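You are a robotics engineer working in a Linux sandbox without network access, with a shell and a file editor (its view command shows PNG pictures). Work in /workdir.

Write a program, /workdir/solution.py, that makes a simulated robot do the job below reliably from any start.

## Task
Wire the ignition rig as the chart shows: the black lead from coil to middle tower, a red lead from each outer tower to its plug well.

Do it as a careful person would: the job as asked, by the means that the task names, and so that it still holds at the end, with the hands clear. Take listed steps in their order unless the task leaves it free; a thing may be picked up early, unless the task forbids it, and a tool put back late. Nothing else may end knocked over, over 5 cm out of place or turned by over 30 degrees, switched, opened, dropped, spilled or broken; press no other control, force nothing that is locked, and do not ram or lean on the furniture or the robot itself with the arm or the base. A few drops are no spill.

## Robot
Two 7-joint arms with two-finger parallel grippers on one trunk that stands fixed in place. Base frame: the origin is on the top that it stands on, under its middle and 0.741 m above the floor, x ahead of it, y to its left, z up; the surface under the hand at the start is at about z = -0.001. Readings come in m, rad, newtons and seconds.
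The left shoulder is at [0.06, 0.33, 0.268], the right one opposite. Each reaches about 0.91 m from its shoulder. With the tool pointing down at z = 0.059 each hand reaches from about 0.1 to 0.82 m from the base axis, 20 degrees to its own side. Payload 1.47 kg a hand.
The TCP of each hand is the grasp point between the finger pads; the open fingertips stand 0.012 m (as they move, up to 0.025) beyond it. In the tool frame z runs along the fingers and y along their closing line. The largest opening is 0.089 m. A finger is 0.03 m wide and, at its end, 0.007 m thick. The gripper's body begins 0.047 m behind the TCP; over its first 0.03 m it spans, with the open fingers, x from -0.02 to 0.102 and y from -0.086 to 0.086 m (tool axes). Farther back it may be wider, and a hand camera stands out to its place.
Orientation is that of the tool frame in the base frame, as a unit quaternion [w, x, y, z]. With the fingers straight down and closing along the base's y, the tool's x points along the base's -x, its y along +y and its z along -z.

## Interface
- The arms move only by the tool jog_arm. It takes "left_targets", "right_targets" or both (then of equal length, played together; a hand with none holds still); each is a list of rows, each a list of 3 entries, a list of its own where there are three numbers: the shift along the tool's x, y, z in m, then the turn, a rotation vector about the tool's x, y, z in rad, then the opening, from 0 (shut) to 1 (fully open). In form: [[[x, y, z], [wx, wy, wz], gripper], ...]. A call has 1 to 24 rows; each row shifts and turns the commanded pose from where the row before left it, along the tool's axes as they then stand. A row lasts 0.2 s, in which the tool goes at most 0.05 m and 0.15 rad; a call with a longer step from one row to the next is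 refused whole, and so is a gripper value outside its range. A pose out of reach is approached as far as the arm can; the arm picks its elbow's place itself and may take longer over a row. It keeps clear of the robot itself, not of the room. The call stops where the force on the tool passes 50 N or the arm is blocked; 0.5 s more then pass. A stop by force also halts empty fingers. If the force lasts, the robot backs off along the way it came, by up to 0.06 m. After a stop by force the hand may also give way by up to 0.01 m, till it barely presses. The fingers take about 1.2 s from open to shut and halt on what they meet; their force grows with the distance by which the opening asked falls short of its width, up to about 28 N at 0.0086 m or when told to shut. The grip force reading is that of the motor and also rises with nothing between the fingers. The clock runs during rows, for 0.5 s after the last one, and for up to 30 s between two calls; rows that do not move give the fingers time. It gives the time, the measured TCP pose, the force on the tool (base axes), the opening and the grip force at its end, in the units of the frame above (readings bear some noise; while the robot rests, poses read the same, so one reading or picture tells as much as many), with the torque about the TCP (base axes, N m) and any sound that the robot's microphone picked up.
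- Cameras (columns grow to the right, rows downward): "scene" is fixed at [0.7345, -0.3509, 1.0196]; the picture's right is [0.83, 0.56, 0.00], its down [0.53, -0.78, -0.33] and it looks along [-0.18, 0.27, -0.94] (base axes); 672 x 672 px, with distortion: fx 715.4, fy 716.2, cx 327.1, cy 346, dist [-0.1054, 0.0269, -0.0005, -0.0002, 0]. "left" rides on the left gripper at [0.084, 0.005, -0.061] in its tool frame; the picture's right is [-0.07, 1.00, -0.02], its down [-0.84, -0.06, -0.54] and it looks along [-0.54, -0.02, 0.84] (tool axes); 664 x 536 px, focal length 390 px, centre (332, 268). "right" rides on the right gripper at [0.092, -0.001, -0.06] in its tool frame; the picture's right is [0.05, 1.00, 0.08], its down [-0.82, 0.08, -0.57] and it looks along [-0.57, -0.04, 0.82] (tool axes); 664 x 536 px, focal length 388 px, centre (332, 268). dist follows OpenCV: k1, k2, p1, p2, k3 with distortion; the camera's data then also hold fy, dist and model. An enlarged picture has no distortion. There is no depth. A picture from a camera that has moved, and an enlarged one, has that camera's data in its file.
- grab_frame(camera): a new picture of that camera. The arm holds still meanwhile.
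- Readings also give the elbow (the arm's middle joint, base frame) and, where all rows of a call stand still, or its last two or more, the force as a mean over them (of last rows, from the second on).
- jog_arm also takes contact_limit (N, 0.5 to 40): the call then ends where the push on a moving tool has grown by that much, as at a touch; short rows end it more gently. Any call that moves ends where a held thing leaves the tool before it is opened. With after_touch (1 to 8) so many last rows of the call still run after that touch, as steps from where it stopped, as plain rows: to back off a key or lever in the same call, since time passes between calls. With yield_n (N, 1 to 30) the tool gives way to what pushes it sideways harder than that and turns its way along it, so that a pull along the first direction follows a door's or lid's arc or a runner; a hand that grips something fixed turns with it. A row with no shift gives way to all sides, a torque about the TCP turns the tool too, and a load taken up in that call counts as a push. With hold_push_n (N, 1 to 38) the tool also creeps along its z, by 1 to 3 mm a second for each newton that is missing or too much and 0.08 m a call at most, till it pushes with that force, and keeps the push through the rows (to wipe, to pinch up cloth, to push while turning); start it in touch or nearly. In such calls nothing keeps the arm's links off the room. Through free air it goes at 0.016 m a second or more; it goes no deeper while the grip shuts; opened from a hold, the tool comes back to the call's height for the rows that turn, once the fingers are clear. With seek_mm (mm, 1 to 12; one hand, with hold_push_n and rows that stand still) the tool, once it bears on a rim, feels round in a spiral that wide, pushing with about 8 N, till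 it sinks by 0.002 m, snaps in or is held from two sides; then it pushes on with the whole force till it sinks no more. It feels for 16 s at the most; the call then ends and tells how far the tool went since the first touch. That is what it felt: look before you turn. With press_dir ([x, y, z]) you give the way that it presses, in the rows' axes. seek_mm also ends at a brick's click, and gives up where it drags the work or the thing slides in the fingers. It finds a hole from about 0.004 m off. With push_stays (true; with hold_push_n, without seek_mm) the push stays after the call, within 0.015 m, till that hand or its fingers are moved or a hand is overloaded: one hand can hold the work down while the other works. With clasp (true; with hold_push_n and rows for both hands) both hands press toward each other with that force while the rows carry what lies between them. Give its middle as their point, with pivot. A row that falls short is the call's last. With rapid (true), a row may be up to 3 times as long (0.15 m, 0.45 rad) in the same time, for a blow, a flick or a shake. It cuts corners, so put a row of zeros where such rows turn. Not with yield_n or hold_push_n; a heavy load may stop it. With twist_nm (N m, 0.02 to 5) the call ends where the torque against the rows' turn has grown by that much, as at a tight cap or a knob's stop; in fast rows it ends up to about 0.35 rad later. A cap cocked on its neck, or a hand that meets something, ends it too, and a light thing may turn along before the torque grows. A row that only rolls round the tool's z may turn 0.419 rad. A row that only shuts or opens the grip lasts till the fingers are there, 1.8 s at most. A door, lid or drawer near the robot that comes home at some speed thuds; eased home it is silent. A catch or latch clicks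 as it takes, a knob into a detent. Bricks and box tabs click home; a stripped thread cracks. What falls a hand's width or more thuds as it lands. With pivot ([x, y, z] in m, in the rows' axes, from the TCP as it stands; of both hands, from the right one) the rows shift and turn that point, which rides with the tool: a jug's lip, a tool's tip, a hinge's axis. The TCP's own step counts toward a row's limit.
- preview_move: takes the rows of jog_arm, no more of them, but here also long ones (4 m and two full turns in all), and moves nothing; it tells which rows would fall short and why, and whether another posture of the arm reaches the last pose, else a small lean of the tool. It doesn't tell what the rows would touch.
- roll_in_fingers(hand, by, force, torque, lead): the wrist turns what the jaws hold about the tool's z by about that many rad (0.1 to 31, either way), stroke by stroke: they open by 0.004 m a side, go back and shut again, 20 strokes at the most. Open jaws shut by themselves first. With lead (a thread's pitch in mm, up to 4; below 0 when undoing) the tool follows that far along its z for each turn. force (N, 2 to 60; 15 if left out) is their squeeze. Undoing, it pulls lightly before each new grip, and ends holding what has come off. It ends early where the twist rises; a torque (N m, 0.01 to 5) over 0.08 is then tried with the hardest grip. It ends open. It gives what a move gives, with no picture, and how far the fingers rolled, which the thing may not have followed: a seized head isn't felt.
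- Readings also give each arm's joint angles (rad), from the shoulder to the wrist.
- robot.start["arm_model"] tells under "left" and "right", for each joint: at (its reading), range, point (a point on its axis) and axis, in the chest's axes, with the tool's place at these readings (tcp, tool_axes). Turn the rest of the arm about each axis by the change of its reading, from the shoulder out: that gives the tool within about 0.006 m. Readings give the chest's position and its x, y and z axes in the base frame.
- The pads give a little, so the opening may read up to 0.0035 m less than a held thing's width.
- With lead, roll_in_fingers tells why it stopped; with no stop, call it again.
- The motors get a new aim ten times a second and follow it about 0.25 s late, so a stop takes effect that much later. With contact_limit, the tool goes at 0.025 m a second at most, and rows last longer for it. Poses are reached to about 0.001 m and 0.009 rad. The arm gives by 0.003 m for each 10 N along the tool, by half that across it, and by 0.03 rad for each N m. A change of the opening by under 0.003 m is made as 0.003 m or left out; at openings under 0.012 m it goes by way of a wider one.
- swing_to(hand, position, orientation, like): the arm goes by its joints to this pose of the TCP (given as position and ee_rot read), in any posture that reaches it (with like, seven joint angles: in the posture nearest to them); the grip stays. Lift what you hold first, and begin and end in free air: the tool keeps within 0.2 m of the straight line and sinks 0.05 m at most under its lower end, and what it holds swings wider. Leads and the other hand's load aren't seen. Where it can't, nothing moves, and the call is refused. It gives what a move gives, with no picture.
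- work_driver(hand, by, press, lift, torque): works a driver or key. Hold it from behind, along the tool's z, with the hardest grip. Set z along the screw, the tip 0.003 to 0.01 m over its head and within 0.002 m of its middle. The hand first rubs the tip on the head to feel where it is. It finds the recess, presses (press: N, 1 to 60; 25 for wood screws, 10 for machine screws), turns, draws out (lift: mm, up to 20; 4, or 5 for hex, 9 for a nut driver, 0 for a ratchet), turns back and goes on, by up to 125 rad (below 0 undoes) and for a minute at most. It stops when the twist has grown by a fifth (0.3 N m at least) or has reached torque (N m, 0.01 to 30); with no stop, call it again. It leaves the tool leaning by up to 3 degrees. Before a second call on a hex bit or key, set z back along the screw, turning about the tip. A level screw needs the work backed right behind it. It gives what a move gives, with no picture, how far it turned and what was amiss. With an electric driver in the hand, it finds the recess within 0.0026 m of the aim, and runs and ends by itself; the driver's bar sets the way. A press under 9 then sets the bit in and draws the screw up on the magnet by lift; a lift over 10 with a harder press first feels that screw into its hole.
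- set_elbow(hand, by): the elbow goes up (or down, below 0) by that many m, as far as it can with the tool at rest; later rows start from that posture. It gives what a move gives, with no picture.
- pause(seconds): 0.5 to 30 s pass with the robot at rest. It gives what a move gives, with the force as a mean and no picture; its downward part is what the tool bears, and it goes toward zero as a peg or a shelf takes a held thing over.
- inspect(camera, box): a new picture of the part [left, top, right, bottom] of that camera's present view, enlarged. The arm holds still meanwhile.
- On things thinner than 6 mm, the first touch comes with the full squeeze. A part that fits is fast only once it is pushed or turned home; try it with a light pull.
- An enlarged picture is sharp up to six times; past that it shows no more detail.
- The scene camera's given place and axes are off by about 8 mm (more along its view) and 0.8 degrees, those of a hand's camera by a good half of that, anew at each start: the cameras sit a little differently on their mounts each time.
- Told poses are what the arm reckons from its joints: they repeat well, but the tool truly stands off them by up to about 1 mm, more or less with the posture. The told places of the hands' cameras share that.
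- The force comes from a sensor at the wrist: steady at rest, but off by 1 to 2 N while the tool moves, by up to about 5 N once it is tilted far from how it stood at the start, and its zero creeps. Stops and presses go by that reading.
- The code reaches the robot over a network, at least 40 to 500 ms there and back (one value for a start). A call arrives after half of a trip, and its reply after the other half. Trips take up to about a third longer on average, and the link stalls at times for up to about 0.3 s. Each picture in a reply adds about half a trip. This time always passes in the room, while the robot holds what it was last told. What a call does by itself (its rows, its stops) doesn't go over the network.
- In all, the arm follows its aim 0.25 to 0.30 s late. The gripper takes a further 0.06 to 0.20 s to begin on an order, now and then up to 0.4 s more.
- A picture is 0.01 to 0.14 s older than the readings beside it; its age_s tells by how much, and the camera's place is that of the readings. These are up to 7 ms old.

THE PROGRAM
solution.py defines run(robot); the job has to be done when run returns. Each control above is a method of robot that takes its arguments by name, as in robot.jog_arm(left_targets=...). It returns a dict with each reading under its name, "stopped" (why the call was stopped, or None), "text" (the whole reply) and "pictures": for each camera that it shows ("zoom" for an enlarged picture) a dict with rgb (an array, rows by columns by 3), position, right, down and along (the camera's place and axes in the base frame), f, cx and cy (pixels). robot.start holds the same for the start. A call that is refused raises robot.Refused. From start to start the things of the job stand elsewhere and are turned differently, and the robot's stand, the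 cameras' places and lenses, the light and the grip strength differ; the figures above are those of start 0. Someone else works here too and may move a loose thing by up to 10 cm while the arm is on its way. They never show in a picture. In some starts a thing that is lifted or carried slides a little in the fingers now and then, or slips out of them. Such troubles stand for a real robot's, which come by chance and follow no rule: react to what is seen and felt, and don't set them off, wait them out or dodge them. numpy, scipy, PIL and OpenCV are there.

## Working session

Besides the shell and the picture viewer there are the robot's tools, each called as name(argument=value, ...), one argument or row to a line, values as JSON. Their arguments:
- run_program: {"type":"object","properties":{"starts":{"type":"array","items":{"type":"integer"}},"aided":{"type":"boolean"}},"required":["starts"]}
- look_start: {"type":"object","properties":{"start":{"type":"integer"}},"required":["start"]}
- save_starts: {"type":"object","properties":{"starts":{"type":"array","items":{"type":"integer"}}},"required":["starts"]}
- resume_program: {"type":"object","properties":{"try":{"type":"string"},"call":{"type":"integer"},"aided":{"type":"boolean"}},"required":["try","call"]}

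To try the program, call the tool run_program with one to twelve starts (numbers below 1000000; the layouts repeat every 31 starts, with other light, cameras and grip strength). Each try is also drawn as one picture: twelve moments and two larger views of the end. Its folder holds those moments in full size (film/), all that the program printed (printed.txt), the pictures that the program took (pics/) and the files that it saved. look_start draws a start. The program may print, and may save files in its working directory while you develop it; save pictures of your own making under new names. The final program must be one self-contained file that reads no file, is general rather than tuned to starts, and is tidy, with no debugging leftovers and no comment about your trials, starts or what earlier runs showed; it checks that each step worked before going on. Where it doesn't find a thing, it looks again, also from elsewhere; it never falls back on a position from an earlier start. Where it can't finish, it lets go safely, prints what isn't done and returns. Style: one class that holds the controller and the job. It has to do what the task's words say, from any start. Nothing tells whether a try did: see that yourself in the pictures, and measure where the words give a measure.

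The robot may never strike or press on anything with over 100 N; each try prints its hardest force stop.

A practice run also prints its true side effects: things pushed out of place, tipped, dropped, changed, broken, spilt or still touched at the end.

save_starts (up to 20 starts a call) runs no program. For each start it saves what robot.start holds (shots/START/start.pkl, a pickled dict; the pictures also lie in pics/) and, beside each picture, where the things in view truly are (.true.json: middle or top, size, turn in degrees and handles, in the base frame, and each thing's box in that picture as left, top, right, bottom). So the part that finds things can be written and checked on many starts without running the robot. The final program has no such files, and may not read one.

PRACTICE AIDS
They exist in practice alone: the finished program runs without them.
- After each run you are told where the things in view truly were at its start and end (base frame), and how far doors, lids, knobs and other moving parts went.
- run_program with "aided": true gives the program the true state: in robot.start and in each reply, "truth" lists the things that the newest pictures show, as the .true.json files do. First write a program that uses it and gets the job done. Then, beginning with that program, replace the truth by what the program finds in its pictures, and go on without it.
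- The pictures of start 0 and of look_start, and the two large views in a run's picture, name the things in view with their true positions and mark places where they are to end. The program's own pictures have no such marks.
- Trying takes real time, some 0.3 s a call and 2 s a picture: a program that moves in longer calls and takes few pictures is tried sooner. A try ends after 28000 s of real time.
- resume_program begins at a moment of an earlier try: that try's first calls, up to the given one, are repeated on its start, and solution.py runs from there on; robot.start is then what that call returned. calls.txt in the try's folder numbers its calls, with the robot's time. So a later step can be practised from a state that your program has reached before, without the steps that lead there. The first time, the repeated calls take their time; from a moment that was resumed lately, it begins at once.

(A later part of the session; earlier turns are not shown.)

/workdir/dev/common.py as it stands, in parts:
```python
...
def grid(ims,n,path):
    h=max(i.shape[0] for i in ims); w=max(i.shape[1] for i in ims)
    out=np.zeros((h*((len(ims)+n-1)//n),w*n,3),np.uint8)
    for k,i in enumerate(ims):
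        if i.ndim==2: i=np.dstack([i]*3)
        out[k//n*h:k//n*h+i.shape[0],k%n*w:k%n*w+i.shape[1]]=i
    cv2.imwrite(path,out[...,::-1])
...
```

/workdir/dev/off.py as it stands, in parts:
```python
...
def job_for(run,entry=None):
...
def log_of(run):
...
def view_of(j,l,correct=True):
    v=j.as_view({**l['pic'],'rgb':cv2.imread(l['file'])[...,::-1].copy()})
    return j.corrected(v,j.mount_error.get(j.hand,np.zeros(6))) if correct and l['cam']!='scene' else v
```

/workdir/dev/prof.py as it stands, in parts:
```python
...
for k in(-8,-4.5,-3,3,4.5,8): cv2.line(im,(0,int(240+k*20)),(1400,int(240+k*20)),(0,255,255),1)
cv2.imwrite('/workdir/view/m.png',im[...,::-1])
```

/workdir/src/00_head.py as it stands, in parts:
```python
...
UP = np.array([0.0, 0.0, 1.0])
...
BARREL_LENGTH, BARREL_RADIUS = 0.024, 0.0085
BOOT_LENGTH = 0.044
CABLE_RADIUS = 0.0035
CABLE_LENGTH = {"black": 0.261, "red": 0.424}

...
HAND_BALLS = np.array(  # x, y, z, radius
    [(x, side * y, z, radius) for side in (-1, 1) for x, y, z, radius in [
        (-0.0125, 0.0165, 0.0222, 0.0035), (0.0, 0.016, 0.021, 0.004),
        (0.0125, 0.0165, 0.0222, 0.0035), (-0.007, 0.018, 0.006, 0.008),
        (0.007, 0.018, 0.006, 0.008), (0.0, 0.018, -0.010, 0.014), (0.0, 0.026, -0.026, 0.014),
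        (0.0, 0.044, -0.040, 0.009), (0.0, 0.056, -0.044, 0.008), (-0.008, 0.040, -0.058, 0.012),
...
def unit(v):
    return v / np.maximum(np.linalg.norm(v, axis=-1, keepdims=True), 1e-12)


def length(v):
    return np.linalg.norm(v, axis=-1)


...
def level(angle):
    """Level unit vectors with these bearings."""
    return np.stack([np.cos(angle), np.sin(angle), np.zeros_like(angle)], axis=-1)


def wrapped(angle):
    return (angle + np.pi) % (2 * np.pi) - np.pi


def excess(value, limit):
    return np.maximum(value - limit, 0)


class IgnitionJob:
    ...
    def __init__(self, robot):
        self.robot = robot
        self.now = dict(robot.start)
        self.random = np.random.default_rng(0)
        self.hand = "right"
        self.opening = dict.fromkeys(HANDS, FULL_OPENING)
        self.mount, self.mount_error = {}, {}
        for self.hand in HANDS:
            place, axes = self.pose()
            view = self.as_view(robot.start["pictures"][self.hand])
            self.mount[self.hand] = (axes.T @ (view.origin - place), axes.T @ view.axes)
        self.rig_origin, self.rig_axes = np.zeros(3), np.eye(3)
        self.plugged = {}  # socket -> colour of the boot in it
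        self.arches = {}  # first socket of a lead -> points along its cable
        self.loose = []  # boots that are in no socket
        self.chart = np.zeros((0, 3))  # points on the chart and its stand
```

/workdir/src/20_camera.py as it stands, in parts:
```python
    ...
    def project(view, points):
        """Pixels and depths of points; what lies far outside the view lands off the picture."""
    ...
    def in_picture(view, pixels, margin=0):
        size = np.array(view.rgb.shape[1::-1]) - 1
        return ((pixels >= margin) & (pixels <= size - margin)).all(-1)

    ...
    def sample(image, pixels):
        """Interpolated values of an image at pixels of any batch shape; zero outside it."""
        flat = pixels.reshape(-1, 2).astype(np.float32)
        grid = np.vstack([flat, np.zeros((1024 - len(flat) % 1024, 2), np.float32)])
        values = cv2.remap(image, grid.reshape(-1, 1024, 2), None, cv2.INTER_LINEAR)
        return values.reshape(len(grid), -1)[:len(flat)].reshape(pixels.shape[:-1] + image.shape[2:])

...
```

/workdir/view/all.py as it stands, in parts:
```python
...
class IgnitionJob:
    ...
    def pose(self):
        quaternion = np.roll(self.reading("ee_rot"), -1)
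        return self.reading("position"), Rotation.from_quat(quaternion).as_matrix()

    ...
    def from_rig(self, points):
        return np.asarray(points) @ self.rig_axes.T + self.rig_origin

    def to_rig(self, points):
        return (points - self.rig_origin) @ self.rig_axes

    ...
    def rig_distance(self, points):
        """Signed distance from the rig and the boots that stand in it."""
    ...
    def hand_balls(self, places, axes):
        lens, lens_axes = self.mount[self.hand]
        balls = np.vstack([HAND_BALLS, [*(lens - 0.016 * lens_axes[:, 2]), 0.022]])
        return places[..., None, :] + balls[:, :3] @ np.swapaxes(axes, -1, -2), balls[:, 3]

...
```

run_program(
  starts=[1,2,12,9],
  aided=true,
)

```text
start 1: the program ran to its end; ended at 121 s after 80 calls; force stops 0; side effects: none; picture: runs/011_start1/film.png
truly, at the start (base frame, m): coil lead middle [0.531, -0.166, 0.005]; black lead boot middle [0.371, -0.178, 0.009], turned 97.0 degrees; black lead boot middle [0.69, -0.153, 0.009], turned -89.0 degrees; red plug lead middle [0.444, -0.145, 0.005]; red lead boot middle [0.205, -0.165, 0.009], turned -92.0 degrees; red lead boot middle [0.683, -0.126, 0.009], turned -97.0 degrees; red plug lead middle [0.611, -0.105, 0.005]; red lead boot middle [0.372, -0.124, 0.009], turned -105.0 degrees; red lead boot middle [0.851, -0.085, 0.009], turned 112.0 degrees; red plug lead middle [0.44, -0.092, 0.005]; red lead boot middle [0.2, -0.111, 0.009], turned -92.0 degrees; red lead boot middle [0.679, -0.072, 0.009], turned -97.0 degrees; red plug lead middle [0.607, -0.051, 0.005]; red lead boot middle [0.368, -0.07, 0.009], turned -105.0 degrees; red lead boot middle [0.846, -0.032, 0.009], turned 112.0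 degrees; ignition rig middle [0.539, -0.261, 0.057], turned 5.0 degrees
truly, at the end (base frame, m): coil lead middle [0.531, -0.166, 0.005]; black lead boot middle [0.371, -0.178, 0.009], turned 97.0 degrees; black lead boot middle [0.69, -0.153, 0.009], turned -89.0 degrees; red plug lead middle [0.444, -0.145, 0.005]; red lead boot middle [0.205, -0.165, 0.009], turned -107.0 degrees; red lead boot middle [0.683, -0.126, 0.009], turned -105.0 degrees; red plug lead middle [0.611, -0.105, 0.005]; red lead boot middle [0.372, -0.124, 0.009], turned -104.0 degrees; red lead boot middle [0.851, -0.085, 0.009], turned 125.0 degrees; red plug lead middle [0.44, -0.092, 0.005]; red lead boot middle [0.2, -0.111, 0.009], turned -114.0 degrees; red lead boot middle [0.679, -0.072, 0.009], turned -119.0 degrees; red plug lead middle [0.531, -0.254, 0.174]; red lead boot middle [0.409, -0.271, 0.077], turned -55.0 degrees; red lead boot middle [0.6, -0.201, 0.04], turned 84.0 degrees; ignition rig middle [0.539, -0.261, 0.057], turned 5.0 degrees

start 2: the program ran to its end; ended at 122 s after 80 calls; force stops 0; side effects: none; picture: runs/011_start2/film.png
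truly, at the start (base frame, m): coil lead middle [0.524, 0.115, 0.012]; black lead boot middle [0.683, 0.102, 0.016], turned -92.0 degrees; black lead boot middle [0.364, 0.128, 0.016], turned 82.0 degrees; red plug lead middle [0.606, 0.081, 0.012]; red lead boot middle [0.846, 0.061, 0.016], turned 79.0 degrees; red lead boot middle [0.367, 0.101, 0.016], turned 74.0 degrees; red plug lead middle [0.435, 0.068, 0.012]; red lead boot middle [0.674, 0.048, 0.016], turned 66.0 degrees; red lead boot middle [0.196, 0.088, 0.016], turned -78.0 degrees; red plug lead middle [0.602, 0.027, 0.012]; red lead boot middle [0.841, 0.007, 0.016], turned 79.0 degrees; red lead boot middle [0.363, 0.047, 0.016], turned 74.0 degrees; red plug lead middle [0.43, 0.014, 0.012]; red lead boot middle [0.67, -0.006, 0.016], turned 66.0 degrees; red lead boot middle [0.191, 0.034, 0.016], turned -78.0 degrees; ignition rig middle [0.532, 0.21, 0.064], turned 175.0 degrees
truly, at the end (base frame, m): coil lead middle [0.524, 0.115, 0.012]; black lead boot middle [0.683, 0.102, 0.016], turned -92.0 degrees; black lead boot middle [0.364, 0.128, 0.016], turned 82.0 degrees; red plug lead middle [0.606, 0.081, 0.012]; red lead boot middle [0.846, 0.061, 0.016], turned -64.0 degrees; red lead boot middle [0.367, 0.1, 0.016], turned 85.0 degrees; red plug lead middle [0.435, 0.068, 0.012]; red lead boot middle [0.674, 0.048, 0.016], turned -41.0 degrees; red lead boot middle [0.196, 0.088, 0.016], turned -82.0 degrees; red plug lead middle [0.602, 0.027, 0.012]; red lead boot middle [0.841, 0.007, 0.016], turned 75.0 degrees; red lead boot middle [0.363, 0.047, 0.016], turned 76.0 degrees; red plug lead middle [0.584, 0.089, 0.16]; red lead boot middle [0.661, 0.199, 0.084], turned -69.0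 degrees; red lead boot middle [0.447, 0.013, 0.032], turned 164.0 degrees; ignition rig middle [0.532, 0.21, 0.064], turned 175.0 degrees

start 12: the program ran to its end; ended at 114 s after 80 calls; force stops 0; side effects: none; picture: runs/011_start12/film.png
truly, at the start (base frame, m): coil lead middle [0.539, -0.257, 0.012]; black lead boot middle [0.381, -0.234, 0.016], turned 84.0 degrees; black lead boot middle [0.698, -0.279, 0.016], turned -101.0 degrees; red plug lead middle [0.459, -0.218, 0.011]; red lead boot middle [0.697, -0.252, 0.016], turned -109.0 degrees; red plug lead middle [0.631, -0.215, 0.011]; red lead boot middle [0.393, -0.182, 0.016], turned -117.0 degrees; red lead boot middle [0.869, -0.249, 0.016], turned 99.0 degrees; red plug lead middle [0.467, -0.165, 0.011]; red lead boot middle [0.704, -0.198, 0.016], turned -109.0 degrees; red plug lead middle [0.639, -0.162, 0.011]; red lead boot middle [0.401, -0.128, 0.016], turned -117.0 degrees; red lead boot middle [0.876, -0.195, 0.016], turned 99.0 degrees; ignition rig middle [0.526, -0.352, 0.063], turned -8.0 degrees; ignition chart middle [0.555, 0.213, 0.131], turned -6.0 degrees; ignition board middle [0.536, -0.281, 0.003], turned -8.0 degrees
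truly, at the end (base frame, m): coil lead middle [0.539, -0.257, 0.012]; black lead boot middle [0.381, -0.234, 0.016], turned 84.0 degrees; black lead boot middle [0.698, -0.279, 0.016], turned -102.0 degrees; red plug lead middle [0.459, -0.218, 0.011]; red lead boot middle [0.221, -0.184, 0.016], turned -115.0 degrees; red lead boot middle [0.697, -0.252, 0.016], turned -111.0 degrees; red plug lead middle [0.631, -0.215, 0.011]; red lead boot middle [0.393, -0.182, 0.016], turned -106.0 degrees; red lead boot middle [0.869, -0.249, 0.016], turned 147.0 degrees; red plug lead middle [0.467, -0.165, 0.011]; red lead boot middle [0.229, -0.131, 0.016], turned -117.0 degrees; red lead boot middle [0.704, -0.198, 0.016], turned -110.0 degrees; red plug lead middle [0.526, -0.305, 0.153]; red lead boot middle [0.397, -0.334, 0.083], turned -69.0 degrees; red lead boot middle [0.6, -0.189, 0.028], turned 106.0 degrees; ignition rig middle [0.526, -0.352, 0.063], turned -8.0 degrees

start 9: the program ran to its end; ended at 134 s after 83 calls; force stops 0; side effects: none; picture: runs/011_start9/film.png
truly, at the start (base frame, m): coil lead middle [0.557, 0.217, 0.006]; black lead boot middle [0.717, 0.213, 0.01], turned -89.0 degrees; black lead boot middle [0.397, 0.22, 0.01], turned 85.0 degrees; red plug lead middle [0.641, 0.188, 0.006]; red lead boot middle [0.881, 0.183, 0.01], turned 82.0 degrees; red lead boot middle [0.401, 0.193, 0.01], turned 77.0 degrees; red plug lead middle [0.471, 0.165, 0.006]; red lead boot middle [0.711, 0.159, 0.01], turned 69.0 degrees; red lead boot middle [0.231, 0.17, 0.01], turned -74.0 degrees; red plug lead middle [0.64, 0.134, 0.006]; red lead boot middle [0.88, 0.129, 0.01], turned 82.0 degrees; red lead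 boot middle [0.4, 0.139, 0.01], turned 77.0 degrees; red plug lead middle [0.47, 0.111, 0.006]; red lead boot middle [0.71, 0.105, 0.01], turned 69.0 degrees; red lead boot middle [0.23, 0.116, 0.01], turned -74.0 degrees; ignition rig middle [0.559, 0.313, 0.057], turned 179.0 degrees
truly, at the end (base frame, m): coil lead middle [0.557, 0.217, 0.006]; black lead boot middle [0.717, 0.213, 0.01], turned -89.0 degrees; black lead boot middle [0.397, 0.22, 0.01], turned 87.0 degrees; red plug lead middle [0.641, 0.188, 0.006]; red lead boot middle [0.881, 0.183, 0.01], turned 71.0 degrees; red lead boot middle [0.401, 0.192, 0.01], turned -58.0 degrees; red plug lead middle [0.471, 0.165, 0.006]; red lead boot middle [0.711, 0.159, 0.01], turned 85.0 degrees; red lead boot middle [0.231, 0.17, 0.01], turned -46.0 degrees; red plug lead middle [0.64, 0.134, 0.006]; red lead boot middle [0.88, 0.129, 0.01], turned 71.0 degrees; red lead boot middle [0.4, 0.139, 0.01], turned 55.0 degrees; red plug lead middle [0.805, 0.261, 0.136]; red lead boot middle [0.789, 0.178, 0.015], turned 122.0 degrees; red lead boot middle [0.689, 0.31, 0.077], turned 164.0 degrees; ignition rig middle [0.559, 0.313, 0.057], turned 179.0 degrees
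```

```bash
cd /workdir; grep -v eye runs/011_start1/say.txt | cut -c1-260; for s in 2 12 9; do echo; grep -v "eye\|calib\|\[('" runs/011_start$s/say.txt | cut -c1-220; done
```

```text
[19 t=28 r=36 c=3] calib True right [538.8, -260.6, 1.1] 4.66 [2.7, -2.1, -3.9, -2.1, 5.2, -8.3]
[19 t=28 r=36 c=3]   rig err [-0.2, 0.4, 0.1]
[31 t=41 r=53 c=4] [('b', [-161, 96, 8], 90), ('b', [159, 95, 8], 90), ('r', [-325, 122, 8], 90), ('r', [155, 122, 8], 90), ('r', [-155, 150, 8], 90), ('r', [325, 150, 8], 90), ('r', [-325, 177, 8], 90), ('r', [155, 177, 8], 90), ('r', [-155, 204, 8], 90), ('r
[31 t=41 r=55 c=6] PLAN right black -> middle boot [-172, 96, 8] tied None cost 8.7 lean 20 flip gc 2.6 side 150 keys [[-52, 96, 157], [65, 179, 157], [50, 20, 157]]
[36 t=51 r=68 c=6] jog_arm STOP stopped in row 7 (right hand): the force on the tool changed by as much as was asked; the commanded pose now l | heard None F [ 1.1 -1.6  1.8] at [-145, 101, 37]
[36 t=51 r=68 c=6] pick False 0.0248 0.1
[51 t=71 r=97 c=6] [('b', [-161, 96, 8], 90), ('b', [159, 95, 8], 90), ('r', [-325, 122, 8], 90), ('r', [155, 122, 8], 90), ('r', [-155, 150, 8], 90), ('r', [325, 150, 8], 90), ('r', [-325, 177, 8], 90), ('r', [155, 177, 8], 90), ('r', [-155, 204, 8], 90), ('r
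[51 t=71 r=100 c=9] PLAN right red -> 2 boot [-167, 204, 8] tied None cost 7.1 lean 20 flip gc 1.3 side 120 keys [[-47, 204, 284], [-157, 90, 284], [-150, 35, 284]]
[57 t=83 r=112 c=9] pick True 0.0168 28.1
[59 t=91 r=136 c=9] carry True 0.0168 dq 0.11
[60 t=91 r=137 c=9]   in hand off [0.0, 0.3, -0.1] tilt 3 [-130, 0, 104]
[63 t=99 r=160 c=9] jog_arm STOP stopped in row 24 (right hand): it sank and bears again, or is held from two sides; the commanded pose is now  | heard snap F [ 2.7 -0.7  4.9] at [-141, 20, 84]
[63 t=99 r=160 c=9] plug True nominal face off [-3.2, -0.2, 1.3]
[64 t=99 r=162 c=9]   in hand off [1.0, 0.2, -1.6] tilt 0 [-130, 0, 76]
[80 t=121 r=190 c=10] [('b', [-161, 96, 8], 90), ('b', [159, 95, 8], 90), ('r', [-325, 122, 8], 90), ('r', [155, 122, 8], 90), ('r', [-155, 150, 8], 90), ('r', [325, 150, 8], 90), ('r', [-325, 177, 8], 90), ('r', [155, 177, 8], 90), ('r', [-130, 0, 76], 0), ('

[19 t=28 r=36 c=3]   rig err [-0.7, -0.0, 0.2]
[31 t=42 r=55 c=5] PLAN left black -> middle boot [172, 96, 9] tied None cost 4.8 lean 9  gc 1.4 side 45 keys [[122, 96, 157], [52, 95, 157], [113, 28, 157]]
[36 t=51 r=67 c=5] jog_arm STOP stopped in row 6 (left hand): the force on the tool changed by as much as was asked; the commanded pose now li | heard None F [-0.9  0.9  2.6] at [149, 100, 36]
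[36 t=51 r=67 c=5] pick False 0.0251 0.1
[51 t=68 r=93 c=8] PLAN left red -> 2 boot [-167, 204, 9] tied None cost 5.5 lean 63  gc 1.3 side -60 keys [[-47, 204, 144], [-226, 77, 144], [-110, -35, 144]]
[57 t=83 r=109 c=8] pick True 0.0167 28.2
[59 t=93 r=142 c=8] carry True 0.0167 dq 0.17
[60 t=93 r=143 c=8]   in hand off [0.0, 0.4, 1.3] tilt 0 [-130, 0, 102]
[63 t=100 r=165 c=8] jog_arm STOP stopped in row 22 (left hand): it sank and bears again, or is held from two sides; the commanded pose is now t | heard snap F [1.1 0.5 1.2] at [-121, -17, 95]
[63 t=100 r=165 c=8] plug True nominal face off [-0.5, 0.7, 0.2]
[64 t=100 r=168 c=8]   in hand off [-0.7, 0.4, 0.1] tilt 1 [-131, 0, 76]

[19 t=26 r=36 c=3]   rig err [0.2, 0.3, 0.5]
[31 t=40 r=56 c=5] PLAN right black -> middle boot [-172, 96, 8] tied None cost 7.3 lean 9 flip gc 1.4 side 150 keys [[-52, 96, 157], [41, 114, 157], [50, 20, 157]]
[36 t=50 r=70 c=6] jog_arm STOP stopped in row 7 (right hand): the force on the tool changed by as much as was asked; the commanded pose now l | heard None F [ 0.1 -0.7  2.2] at [-150, 100, 35]
[36 t=50 r=70 c=6] pick False 0.0248 0.0
[51 t=68 r=98 c=9] PLAN right red -> 2 boot [-167, 204, 8] tied None cost 5.3 lean 63  gc 1.3 side 120 keys [[-187, 204, 144], [-296, 77, 144], [-150, 35, 144]]
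[57 t=81 r=112 c=9] pick True 0.0168 27.6
[59 t=89 r=145 c=9] carry True 0.0168 dq 0.01
[60 t=89 r=146 c=9]   in hand off [0.9, 0.0, 0.8] tilt 1 [-131, 2, 103]
[63 t=94 r=164 c=9] jog_arm STOP stopped in row 18 (right hand): it sank and bears again, or is held from two sides; the commanded pose is now  | heard snap F [-0.3 -0.4  2.1] at [-139, 17, 93]
[63 t=94 r=164 c=9] plug True nominal face off [-2.2, 0.1, 0.7]
[64 t=94 r=166 c=9]   in hand off [0.9, -0.5, -0.4] tilt 0 [-130, 0, 76]

[19 t=30 r=40 c=3]   rig err [-0.1, 0.1, 0.9]
[31 t=45 r=61 c=6] PLAN left black -> middle boot [172, 96, 9] tied None cost 5.5 lean 9  gc 0.4 side 60 keys [[122, 96, 157], [104, 48, 157], [105, 35, 157]]
[36 t=56 r=75 c=6] jog_arm STOP stopped in row 7 (left hand): the force on the tool changed by as much as was asked; the commanded pose now li | heard None F [-0.7  1.   1.3] at [150, 96, 33]
[36 t=56 r=75 c=6] pick False 0.0244 0.0
[52 t=76 r=104 c=9] PLAN left red -> 2 boot [337, 204, 9] tied None cost 7.5 lean 63  gc 1.3 side -15 keys [[287, 204, 284], [79, 102, 284], [-91, -10, 284]]
[59 t=92 r=118 c=9] pick True 0.0166 27.8
[62 t=104 r=155 c=9] carry True 0.0166 dq 0.13
[63 t=104 r=157 c=9]   in hand off [-0.5, -0.1, 0.7] tilt 0 [-132, 2, 103]
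[66 t=110 r=182 c=9] jog_arm STOP stopped in row 21 (left hand): it sank and bears again, or is held from two sides; the commanded pose is now t | heard snap F [-1.2  1.3  2.4] at [-111, -5, 93]
[66 t=110 r=182 c=9] plug True nominal face off [-2.6, -0.3, 0.4]
[67 t=110 r=184 c=9]   in hand off [0.8, -0.2, 0.2] tilt 0 [-130, 0, 75]
```

```bash
cd /workdir && cat > dev/tags.py <<'EOF'
"""tags.py cols scale run:tag[:i,j,..] ..."""
from off import *
n=int(sys.argv[1]); sc=float(sys.argv[2]); ims=[]
for a in sys.argv[3:]:
    r,tag,*sel=a.split(':'); L=[l for l in log_of(r) if 'pic' in l]
    L=[l for l in L if l['tag']==tag] if not tag[0].isdigit() else [l for l in L if str(l['call']) in tag.split(',')]
    if sel: L=[L[int(i)] for i in sel[0].split(',') if int(i)<len(L)]
    for l in L:
        im=cv2.resize(cv2.imread(l['file'])[...,::-1],None,fx=sc,fy=sc,interpolation=cv2.INTER_AREA if sc<1 else cv2.INTER_CUBIC)
        cv2.putText(im,f"{r} {l['call']}",(3,14),0,.45,(0,255,0),1); ims.append(im)
common.grid(ims,n,'/workdir/view/m.png')
EOF
cd dev; python tags.py 4 0.55 011_start{1,2,12,9}:confirm:0 011_start{1,2,12,9}:gauge 011_start{1,2,12,9}:scene:-1 011_start{1,2,12,9}:survey:-2
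```

```text
(no output)
```

View /workdir/view/m.png

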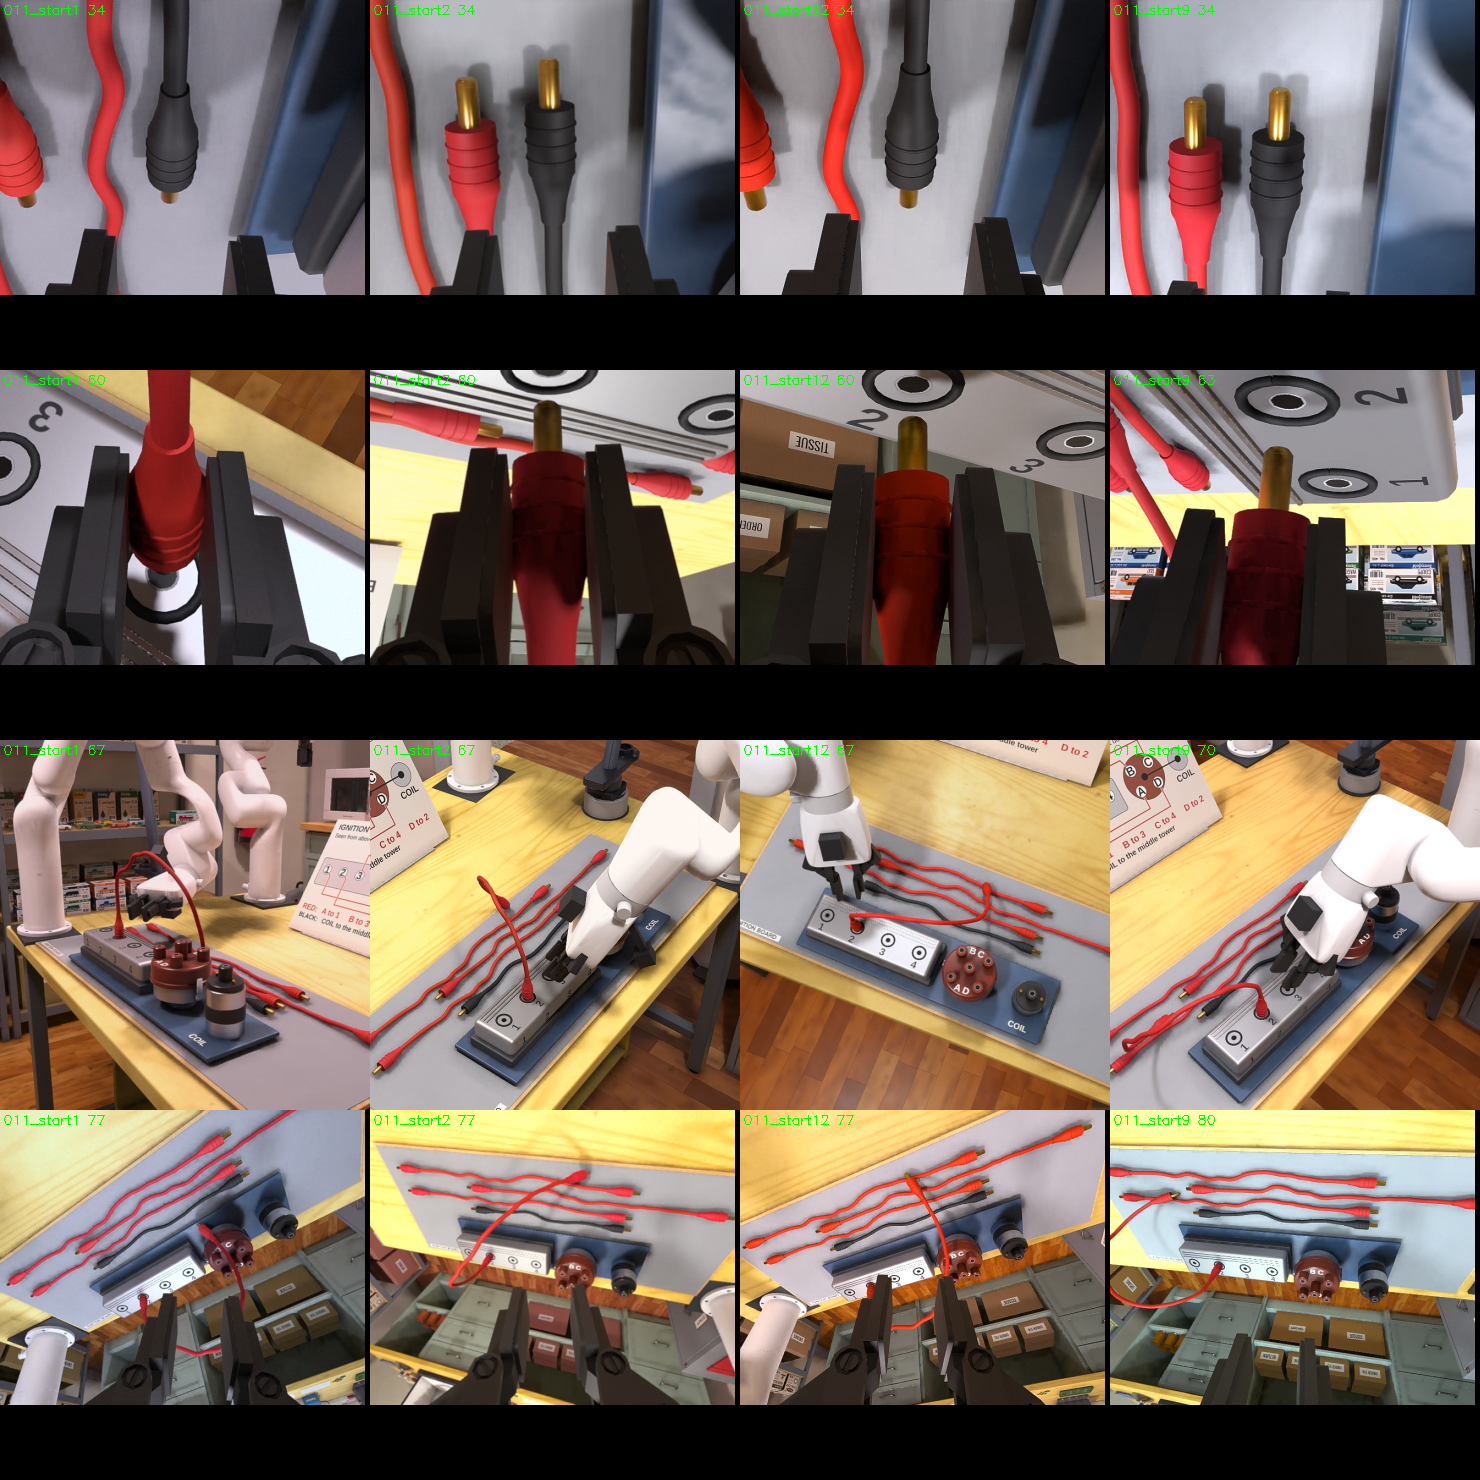

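```bash
cd /workdir && python - <<'EOF'
p='src/00_head.py'; s=open(p).read()
s=s.replace('''CABLE_RADIUS = 0.0035
''','''OUTLINE = np.array(  # along the axis, sideways, toward the eye; outward along, sideways; on the pin
    [(s / 1000, side * across / 1000, front / 1000, ahead, side * (1 - ahead), s > 0)
     for side in (-1, 1) for s, across, front, ahead in [
         (16, 1.0, 2.0, 1), (14, 3.4, 0, 0), (12, 3.4, 0, 0), (9.5, 3.4, 0, 0), (7, 3.4, 0, 0),
         (4.5, 3.4, 0, 0), (2, 3.4, 0, 0), (-0.1, 4.8, 6.4, 1), (-0.1, 5.7, 5.6, 1),
         (-0.1, 6.6, 4.5, 1), (-3, 8.5, 0, 0), (-9, 8.5, 0, 0), (-15, 8.5, 0, 0), (-21.5, 8.5, 0, 0),
         (-27, 7.35, 0, 0), (-31, 6.4, 0, 0), (-35, 5.45, 0, 0), (-39, 4.95, 0, 0), (-42, 4.7, 0, 0)]])
ON_PIN = OUTLINE[:, 5] > 0
COLOURS = ("red", "black")
CABLE_RADIUS = 0.0035
''')
s=s.replace('''def wrapped(''','''def all_round(count):
    """Directions spread evenly over the sphere."""
    z = np.linspace(-1, 1, count)[:, None]
    return level(2.39996 * np.arange(count)) * np.sqrt(1 - z ** 2) + z * UP


def disc(radius):
    return cv2.getStructuringElement(cv2.MORPH_ELLIPSE, (2 * radius + 1, 2 * radius + 1))


def wrapped(''')
s=s.replace('''        self.plugged = {}''','''        self.grey = {}  # the board's colour in each hand's camera
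        self.plugged = {}''')
open(p,'w').write(s)
EOF
cat > src/40_boots.py <<'EOF'
    # ---------------------------------------------------------------- finding boots

    def take_grey(self, view):
        board = self.from_rig([*itertools.product(np.linspace(-0.3, 0.3, 60), (-0.072, 0.08, 0.11), [0])])
        pixels = self.project(view, board)[0]
        self.grey[self.hand] = np.median(self.sample(view.rgb, pixels[self.in_picture(view, pixels)]), 0)

    def add_tints(self, view, mask_fingers=True):
        """Give a fresh view its maps of how red, black and brassy it is, and where it can see."""
        balanced = cv2.GaussianBlur(np.float32(view.rgb * (160 / self.grey[self.hand])), (0, 0), 0.7)
        r, g, b = cv2.split(np.log(balanced + 10))
        red = r - g - 0.6 * excess(g, b)
        black = np.log(170) - np.max([r, g, b], axis=0) - 2 * excess(r, b)
        brass = g - b - excess(r - g, 0.5)
        clear = np.ones_like(r)
        points, radii = self.hand_balls(*self.pose())
        fingers = np.flatnonzero(HAND_BALLS[:, 2] > -0.03) if mask_fingers else []
        for pixel, depth, radius in zip(*self.project(view, points[fingers]), radii[fingers]):
            size = round((radius + 0.004) * view.focal[0] / depth)
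            cv2.circle(clear, pixel.round().astype(int).tolist(), size, 0, -1)
        view.tints = np.float32(np.dstack([red, black, brass, clear]))
        return view

    def hidden(self, view, points):
        """Whether the rig stands between points and the camera."""
        steps = np.arange(0.016, 0.16, 0.008)[:, None]
        sight = points[..., None, :] + unit(view.origin - points)[..., None, :] * steps
        return self.rig_distance(sight).min(-1) < 0

    @staticmethod
    def outline(view, face, axis):
        """Points on a boot's outline as seen in a view, their outward directions and weights."""
        toward = unit(view.origin - face)
        side = unit(np.cross(axis, toward))
        facing = np.sum(axis * toward, axis=-1, keepdims=True)
        frame = np.stack([axis, side, -np.sign(facing) * np.cross(side, axis)], axis=-2)
        broadside = np.sqrt(excess(1, facing ** 2))
        covered = ON_PIN & (OUTLINE[:, 0] * broadside < -facing * BARREL_RADIUS)
        weight = ~covered * np.clip(2.5 * broadside - 0.7, 0.05, 1)
        return face[..., None, :] + OUTLINE[:, :3] @ frame, OUTLINE[:, 3:5] @ frame[..., :2, :], weight

    def likeness(self, views, colour, faces, axes, gap):
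        """How well boots in these poses stand out in the views: their bodies, and their pins."""
        sums = weights = 0
        for view in views:
            points, outward, weight = self.outline(view, faces, axes)
            inner, outer = (self.sample(view.tints, self.project(view, points + way * gap * outward)[0])
                            for way in (-1, 1))
            step = inner - outer
            step = np.where(ON_PIN, step[..., 2] / 0.35, step[..., COLOURS.index(colour)] / 0.5)
            weight = weight * (inner[..., 3] * outer[..., 3] > 0.99)
            sums += weight * np.tanh(step)
            weights += weight
        return np.array([sums[:, part].sum(1) / (weights[:, part].sum(1) + 3) for part in (~ON_PIN, ON_PIN)])

    def match_boot(self, views, colour, faces, axes, gaps=(0.003, 0.0025, 0.002, 0.0015, 0.0015)):
        """The best of these poses, bettered by drawing new ones round the best few."""
        for gap in gaps:
            body, pin = self.likeness(views, colour, faces, axes, gap)
            best = np.argsort(-2 * body - pin)[:12]
            boot = Record(colour=colour, face=faces[best[0]], axis=axes[best[0]],
                          body=body[best[0]], pin=pin[best[0]], tied=None)
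            elite = np.hstack([faces, axes])[best]
            drawn = elite[0] + self.random.normal(0, 0.3, (200, len(best))) @ (elite - elite.mean(0))
            drawn[0] = elite[0]
            faces, axes = drawn[:, :3], unit(drawn[:, 3:])
        return boot

    def thick_spots(self, views, colour):
        """Places off the rig where the views agree on something of a barrel's colour and girth."""
        cells = np.mgrid[-0.48:0.48:0.004, -0.16:0.36:0.004, 0.0005:0.17:0.004].reshape(3, -1).T
        cells, girths = self.from_rig(cells), np.array([3, 4, 5, 6, 8, 10, 13])
        votes = seen = 0
        for view in views:
            tint = view.tints[..., COLOURS.index(colour)]
            cores = np.array([cv2.dilate(cv2.erode(tint, disc(girth)), disc(girth // 3))
                              - cv2.morphologyEx(tint, cv2.MORPH_OPEN, disc(3 * girth)) for girth in girths])
            pixels, depth = self.project(view, cells)
            clear = self.sample(view.tints[..., 3], pixels) > 0.99
            col, row = (pixels * clear[:, None]).round().astype(int).T
            scale = np.searchsorted(girths[1:], 0.0058 * view.focal[0] / depth)
            votes += clear * np.clip(cores[scale, row, col] / 0.5, 0, 1)
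            seen += clear
        score = votes / np.maximum(seen + 0.5, 2.5)
        cells, score = cells[score > 0.4], score[score > 0.4]
        score *= self.rig_distance(cells) > 0.005
        spots = []
        while len(spots) < 30 and score.any():
            spots.append(cells[score.argmax()])
            score *= length(cells - spots[-1]) > 0.016
        return spots

    def find_boots(self, views, colour):
        """The boots of a colour that are in no socket, the plainest first."""
        axes = np.repeat(all_round(250), 4, axis=0)
        ahead = np.tile([0.006, 0.012, 0.018, 0.024], 250)[:, None]
        found, boots = [], []
        for spot in self.thick_spots(views, colour):
            open_views = [view for view in views if not self.hidden(view, spot)
                          and self.sample(view.tints, self.project(view, spot)[0])[3] > 0.99]
            if len(open_views) > 1:
                faces = spot + ahead * axes + self.random.normal(0, 0.001, axes.shape)
                found.append(self.match_boot(open_views, colour, faces, axes))
        for boot in sorted(found, key=lambda boot: -2 * boot.body - boot.pin):
            if (boot.body > 0.3 and boot.pin > 0.1 and self.rig_distance(self.middle(boot)) > 0.004
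                    and all(length(self.middle(boot) - self.middle(other)) > 0.014 for other in boots)):
                boots.append(boot)
        return boots

    @staticmethod
    def middle(boot):
        return boot.face - BARREL_LENGTH / 2 * boot.axis

EOF
cat > dev/tboots.py <<'EOF'
from off import *
import time
def surveys(r):
    L=[l for l in log_of(r) if 'pic' in l]; out=[]; cur=[]
    for l in L+[dict(tag='')]:
        if l['tag']=='survey': cur.append(l)
        elif cur: out.append(cur); cur=[]
    return L,out
def tinted(r,L,l,mask=True):
    j=job_for(r,l)
    if j.hand not in j.grey: j.take_grey(view_of(j,L[0]))
    return j,j.add_tints(view_of(j,l),mask)
def truths(ls):
    T={tuple(x['centre']):x for l in ls for x in l['truth'] or [] if 'boot' in x['name']}
    out=[]
    for t in T.values():
        if all(length(np.array(t['centre'])-o['centre'])>.004 for o in out): out.append(t)
    return out
if __name__=='__main__':
  for r in sys.argv[1:]:
    L,SS=surveys(r)
    for ls in SS[-1:]:
        js,vs=zip(*[tinted(r,L,l) for l in ls]); j=js[-1]; T=truths(ls)
        for c in COLOURS:
            t=time.time(); B=j.find_boots(vs,c); print(r,ls[0]['call'],c,len(B),'t %.1f'%(time.time()-t))
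            for b in B:
                t=min(T,key=lambda t:length(t['centre']-j.middle(b)))
                print('   %.2f %.2f'%(b.body,b.pin),(j.to_rig(j.middle(b))*1000).round(),'err',((j.middle(b)-t['centre'])*1000).round(1),'tilt %.0f'%np.degrees(np.arccos(-b.axis[2])),t['tilt'])
EOF
cd dev; python tboots.py 011_start{1,2,12,9}
```

```text
011_start1 71 red 11 t 3.1
   0.89 0.74 [155. 124.   8.] err [0.4 1.2 0.6] tilt 88 90
   0.89 0.71 [156. 177.   6.] err [ 0.7  0.8 -1.7] tilt 88 90
   0.80 0.66 [-154.  152.   11.] err [1.4 2.  3.6] tilt 86 90
   0.84 0.56 [-326.  178.    7.] err [-0.3  1.  -0.4] tilt 87 90
   0.83 0.57 [-326.  124.    8.] err [-0.9  1.4  0.5] tilt 82 90
   0.71 0.65 [65. 55. 38.] err [-1.   1.  -0.7] tilt 14 17
   0.82 0.40 [324. 151.   8.] err [-1.5  1.5  0.4] tilt 93 90
   0.62 0.16 [ 64. -63. 128.] err [   7.5 -117.1   89.4] tilt 159 17
   0.42 0.37 [105. 173.   7.] err [-50.1  -7.8  -0.7] tilt 87 90
   0.42 0.35 [107. 127.  21.] err [-48.3   0.3  13.2] tilt 113 90
   0.36 0.40 [ 88.  33. 134.] err [ 24.  -19.7  95. ] tilt 165 17
011_start1 71 black 16 t 3.0
   0.84 0.65 [-159.   97.    8.] err [1.4 0.8 0.5] tilt 90 90
   0.77 0.39 [-112.  160.    5.] err [42.4 14.  -2.9] tilt 91 90
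   0.72 0.35 [-166.  166.    5.] err [-12.1  15.5  -2.6] tilt 84 90
   0.52 0.41 [-116.  155.   47.] err [38.8  8.7 38.6] tilt 78 90
   0.52 0.37 [-68. 138.   5.] err [88.2 -4.4 -2.8] tilt 82 90
   0.53 0.34 [-133.  127.    1.] err [ 23.4 -20.8  -6.4] tilt 91 90
   0.50 0.35 [-80. 130.   0.] err [ 76.9 -13.7  -7.6] tilt 93 90
   0.50 0.34 [-157.  132.   41.] err [ -0.6 -18.1  32.7] tilt 53 90
   0.47 0.36 [-198.  130.    1.] err [-41.3 -23.5  -6.7] tilt 89 90
   0.45 0.35 [-128.  139.   17.] err [27.7 -8.8  9.2] tilt 70 90
   0.42 0.41 [-129.  157.   54.] err [25.9  9.4 46.3] tilt 103 90
   0.45 0.32 [-106.  126.   41.] err [ 50.9 -19.1  33.5] tilt 50 90
   0.46 0.25 [-123.  184.  100.] err [29.  36.9 91.9] tilt 85 90
   0.39 0.32 [-132.  125.   37.] err [ 24.7 -22.8  29.2] tilt 53 90
   0.43 0.16 [-90. 143. 146.] err [ 65.1  -1.1 137.8] tilt 94 90
   0.32 0.32 [-189.  104.   -1.] err [-28.6   5.4  -9.1] tilt 110 90
011_start2 71 red 11 t 3.1
   0.87 0.73 [155. 177.   8.] err [-0.9 -0.4  0.7] tilt 85 90
   0.86 0.65 [155. 123.   7.] err [-0.6  0.9 -0.7] tilt 85 90
   0.86 0.61 [325. 151.  10.] err [-1.5 -0.4  1.7] tilt 86 90
   0.85 0.57 [-154.  150.    9.] err [-1.6 -0.5  0.8] tilt 86 90
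   0.83 0.54 [-325.  123.    8.] err [-1.  -1.1 -0. ] tilt 84 90
   0.81 0.51 [ 68. 204.  24.] err [-1.  -0.2  0. ] tilt 36 36
   0.84 0.42 [-325.  177.    8.] err [-0.7 -0.5 -0.1] tilt 86 90
   0.46 0.28 [138. 126.   9.] err [16.4 -3.7  1.3] tilt 80 90
   0.44 0.29 [138. 174.   6.] err [16.4  1.  -1.9] tilt 94 90
   0.50 0.14 [311. 152.  22.] err [12.6 -3.2 14.6] tilt 170 90
   0.42 0.13 [  2. 162.   2.] err [ 68.6  35.7 -22. ] tilt 89 36
011_start2 71 black 14 t 3.1
   0.75 0.53 [-160.   95.    6.] err [-0.7 -0.6 -2.1] tilt 92 90
   0.78 0.36 [-110.  160.    5.] err [-46.2  -6.3  -2.9] tilt 93 90
   0.73 0.30 [-173.  165.    3.] err [ 15.5 -17.1  -4.8] tilt 91 90
   0.57 0.28 [-68. 136.   5.] err [-86.2  21.1  -2.9] tilt 87 90
   0.53 0.32 [-122.  152.   78.] err [-34.2   0.5  70.4] tilt 82 90
   0.57 0.20 [-136.  128.    4.] err [-18.   23.1  -3.8] tilt 82 90
   0.46 0.37 [-166.  134.    4.] err [11.7 14.4 -4.1] tilt 105 90
   0.45 0.37 [-160.  163.    9.] err [  2.7 -14.4   0.9] tilt 80 90
   0.53 0.19 [-149.  133.    7.] err [-5.4 16.4 -0.8] tilt 61 90
   0.51 0.21 [-150.  129.   65.] err [-4.6 20.5 56.9] tilt 47 90
   0.40 0.34 [-118.  155.   46.] err [-38.1  -2.5  37.9] tilt 74 90
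   0.38 0.34 [-115.  133.    5.] err [-39.5  19.3  -3.2] tilt 92 90
   0.42 0.24 [-175.  109.    8.] err [ 12.9 -15.5   0.1] tilt 76 90
   0.32 0.21 [-95. 189. 103.] err [-64.2 -33.9  95.6] tilt 106 90
011_start12 71 red 10 t 3.0
   0.83 0.89 [156. 177.   8.] err [ 0.7  0.4 -0.4] tilt 90 90
   0.81 0.88 [155. 123.   8.] err [ 0.   0.9 -0.1] tilt 90 90
   0.78 0.84 [325. 150.   9.] err [-0.7  1.7  0.6] tilt 87 90
   0.81 0.77 [-325.  123.    8.] err [ 0.2 -1.3 -1. ] tilt 89 90
   0.80 0.78 [-325.  177.    8.] err [-0.4 -0.7 -0.8] tilt 88 90
   0.72 0.82 [-155.  149.    5.] err [ 0.  -0.6 -3.4] tilt 94 90
   0.57 0.84 [ 50. 172.  21.] err [-0.3  0.7  0.3] tilt 47 46
   0.61 0.23 [ -53. -152.   97.] err [  56.3 -161.1   21.4] tilt 84 0
   0.42 0.28 [-34. -87. 138.] err [ 83.7 -99.3  62.6] tilt 93 0
   0.36 0.17 [ 62. 131.  62.] err [  5.6 -41.7  41.6] tilt 133 46
011_start12 71 black 15 t 3.1
   0.87 0.80 [-160.   96.    8.] err [ 0.3 -0.7 -0.8] tilt 90 90
   0.76 0.19 [-175.  164.    4.] err [-18.   16.9  -4.2] tilt 86 90
   0.73 0.12 [-106.  161.    6.] err [49.9  3.9 -2.3] tilt 104 90
   0.62 0.17 [-136.  128.    2.] err [ 15.7 -24.4  -6.2] tilt 80 90
   0.53 0.21 [-156.  132.   41.] err [ -3.  -18.   32.9] tilt 52 90
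   0.52 0.23 [-198.  129.   -0.] err [-45.3 -14.6  -8.5] tilt 88 90
   0.47 0.32 [-148.  129.   58.] err [  4.  -21.8  49.1] tilt 77 90
   0.55 0.15 [-163.  110.    6.] err [-1.5 13.6 -2.1] tilt 85 90
   0.50 0.16 [-123.  138.   21.] err [ 30.  -15.7  12.7] tilt 115 90
   0.48 0.19 [-129.  156.   51.] err [27.1  2.8 42.7] tilt 113 90
   0.50 0.12 [-109.  153.   43.] err [45.8 -2.7 34.7] tilt 78 90
   0.32 0.23 [-126.  124.   50.] err [ 25.3 -29.2  41.1] tilt 96 90
   0.34 0.18 [-173.  177.   86.] err [-14.2  29.3  77.2] tilt 52 90
   0.34 0.16 [-118.  141.   -5.] err [ 35.2 -14.2 -13.8] tilt 56 90
   0.31 0.14 [-234.  191.  107.] err [-72.6  51.3  98.5] tilt 105 90
011_start9 74 red 10 t 2.9
   0.90 0.82 [156. 177.   8.] err [-0.5  0.5 -0.2] tilt 91 90
   0.90 0.80 [155. 124.   8.] err [-0.1  0.7  0.1] tilt 91 90
   0.89 0.70 [-155.  149.    6.] err [ 0.1  1.9 -1.8] tilt 91 90
   0.88 0.72 [326. 149.   8.] err [-0.7  0.3  0.4] tilt 89 90
   0.80 0.85 [-232.  129.   14.] err [-0.5  1.3  1.2] tilt 66 68
   0.84 0.34 [-324.  176.    7.] err [-1.1  1.2 -0.6] tilt 89 90
   0.76 0.38 [-323.  122.    8.] err [-2.   1.1  0.4] tilt 94 90
   0.59 0.31 [-339.  116.   -2.] err [ 14.8   7.  -10.1] tilt 83 90
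   0.52 0.32 [-247.  129.   -6.] err [ 14.6   0.7 -19.2] tilt 26 68
   0.60 0.16 [-242.  165.   80.] err [  8.6 -35.2  67.1] tilt 85 68
011_start9 74 black 12 t 3.2
   0.84 0.70 [-159.   96.   10.] err [-1.2  0.4  1.6] tilt 90 90
   0.82 0.35 [-111.  159.    5.] err [-44.1  -7.6  -3.3] tilt 93 90
   0.74 0.26 [-168.  165.    4.] err [ 12.1 -14.   -3.9] tilt 85 90
   0.47 0.68 [-195.  131.    3.] err [-37.7  -0.3 -10.4] tilt 103 68
   0.61 0.23 [-137.  128.    3.] err [-17.8  23.7  -4.6] tilt 80 90
   0.59 0.22 [-172.  109.    6.] err [ 11.2 -12.5  -2.3] tilt 86 90
   0.53 0.34 [-114.  155.   47.] err [-41.2  -3.5  38.5] tilt 79 90
   0.52 0.27 [-156.  131.   40.] err [ 1.5 19.9 31.4] tilt 55 90
   0.46 0.36 [-159.  134.    2.] err [ 4.6 16.9 -5.6] tilt 104 90
   0.47 0.23 [-129.  137.   20.] err [-26.1  14.1  12.3] tilt 120 90
   0.42 0.25 [-138.  130.   49.] err [-16.5  21.2  40.6] tilt 36 90
   0.35 0.38 [-173.  151.   39.] err [18.1 -0.4 31.2] tilt 154 90
```

```bash
cd /workdir && python - <<'EOF'
p='src/40_boots.py'; s=open(p).read()
s=s.replace("view.tints = np.float32(np.dstack([red, black, brass, clear]))","view.tints = np.float32(np.dstack([red, black, brass, clear])).clip(0)")
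open(p,'w').write(s)
EOF
cat > dev/ttint.py <<'EOF'
from tboots import *
ims=[]
for r in sys.argv[1:]:
    L,SS=surveys(r); j,v=tinted(r,L,SS[-1][-1]); c=j.project(v,j.from_rig((.12,.1,0)))[0].astype(int)
    sl=np.s_[max(c[1]-80,0):c[1]+80,max(c[0]-90,0):c[0]+90]
    ims+=[cv2.resize(x[sl],None,fx=2,fy=2) for x in [v.rgb]+[np.uint8(np.clip(v.tints[...,k]*180,0,255)) for k in range(3)]]; print(j.grey)
common.grid(ims,4,'../view/m.png')
EOF
cd dev; python ttint.py 011_start{1,2,12,9}
```

```text
{'right': array([150., 153., 170.])}
{'left': array([160., 149., 149.])}
{'right': array([151. , 140.5, 144. ])}
{'left': array([202., 223., 235.])}
```

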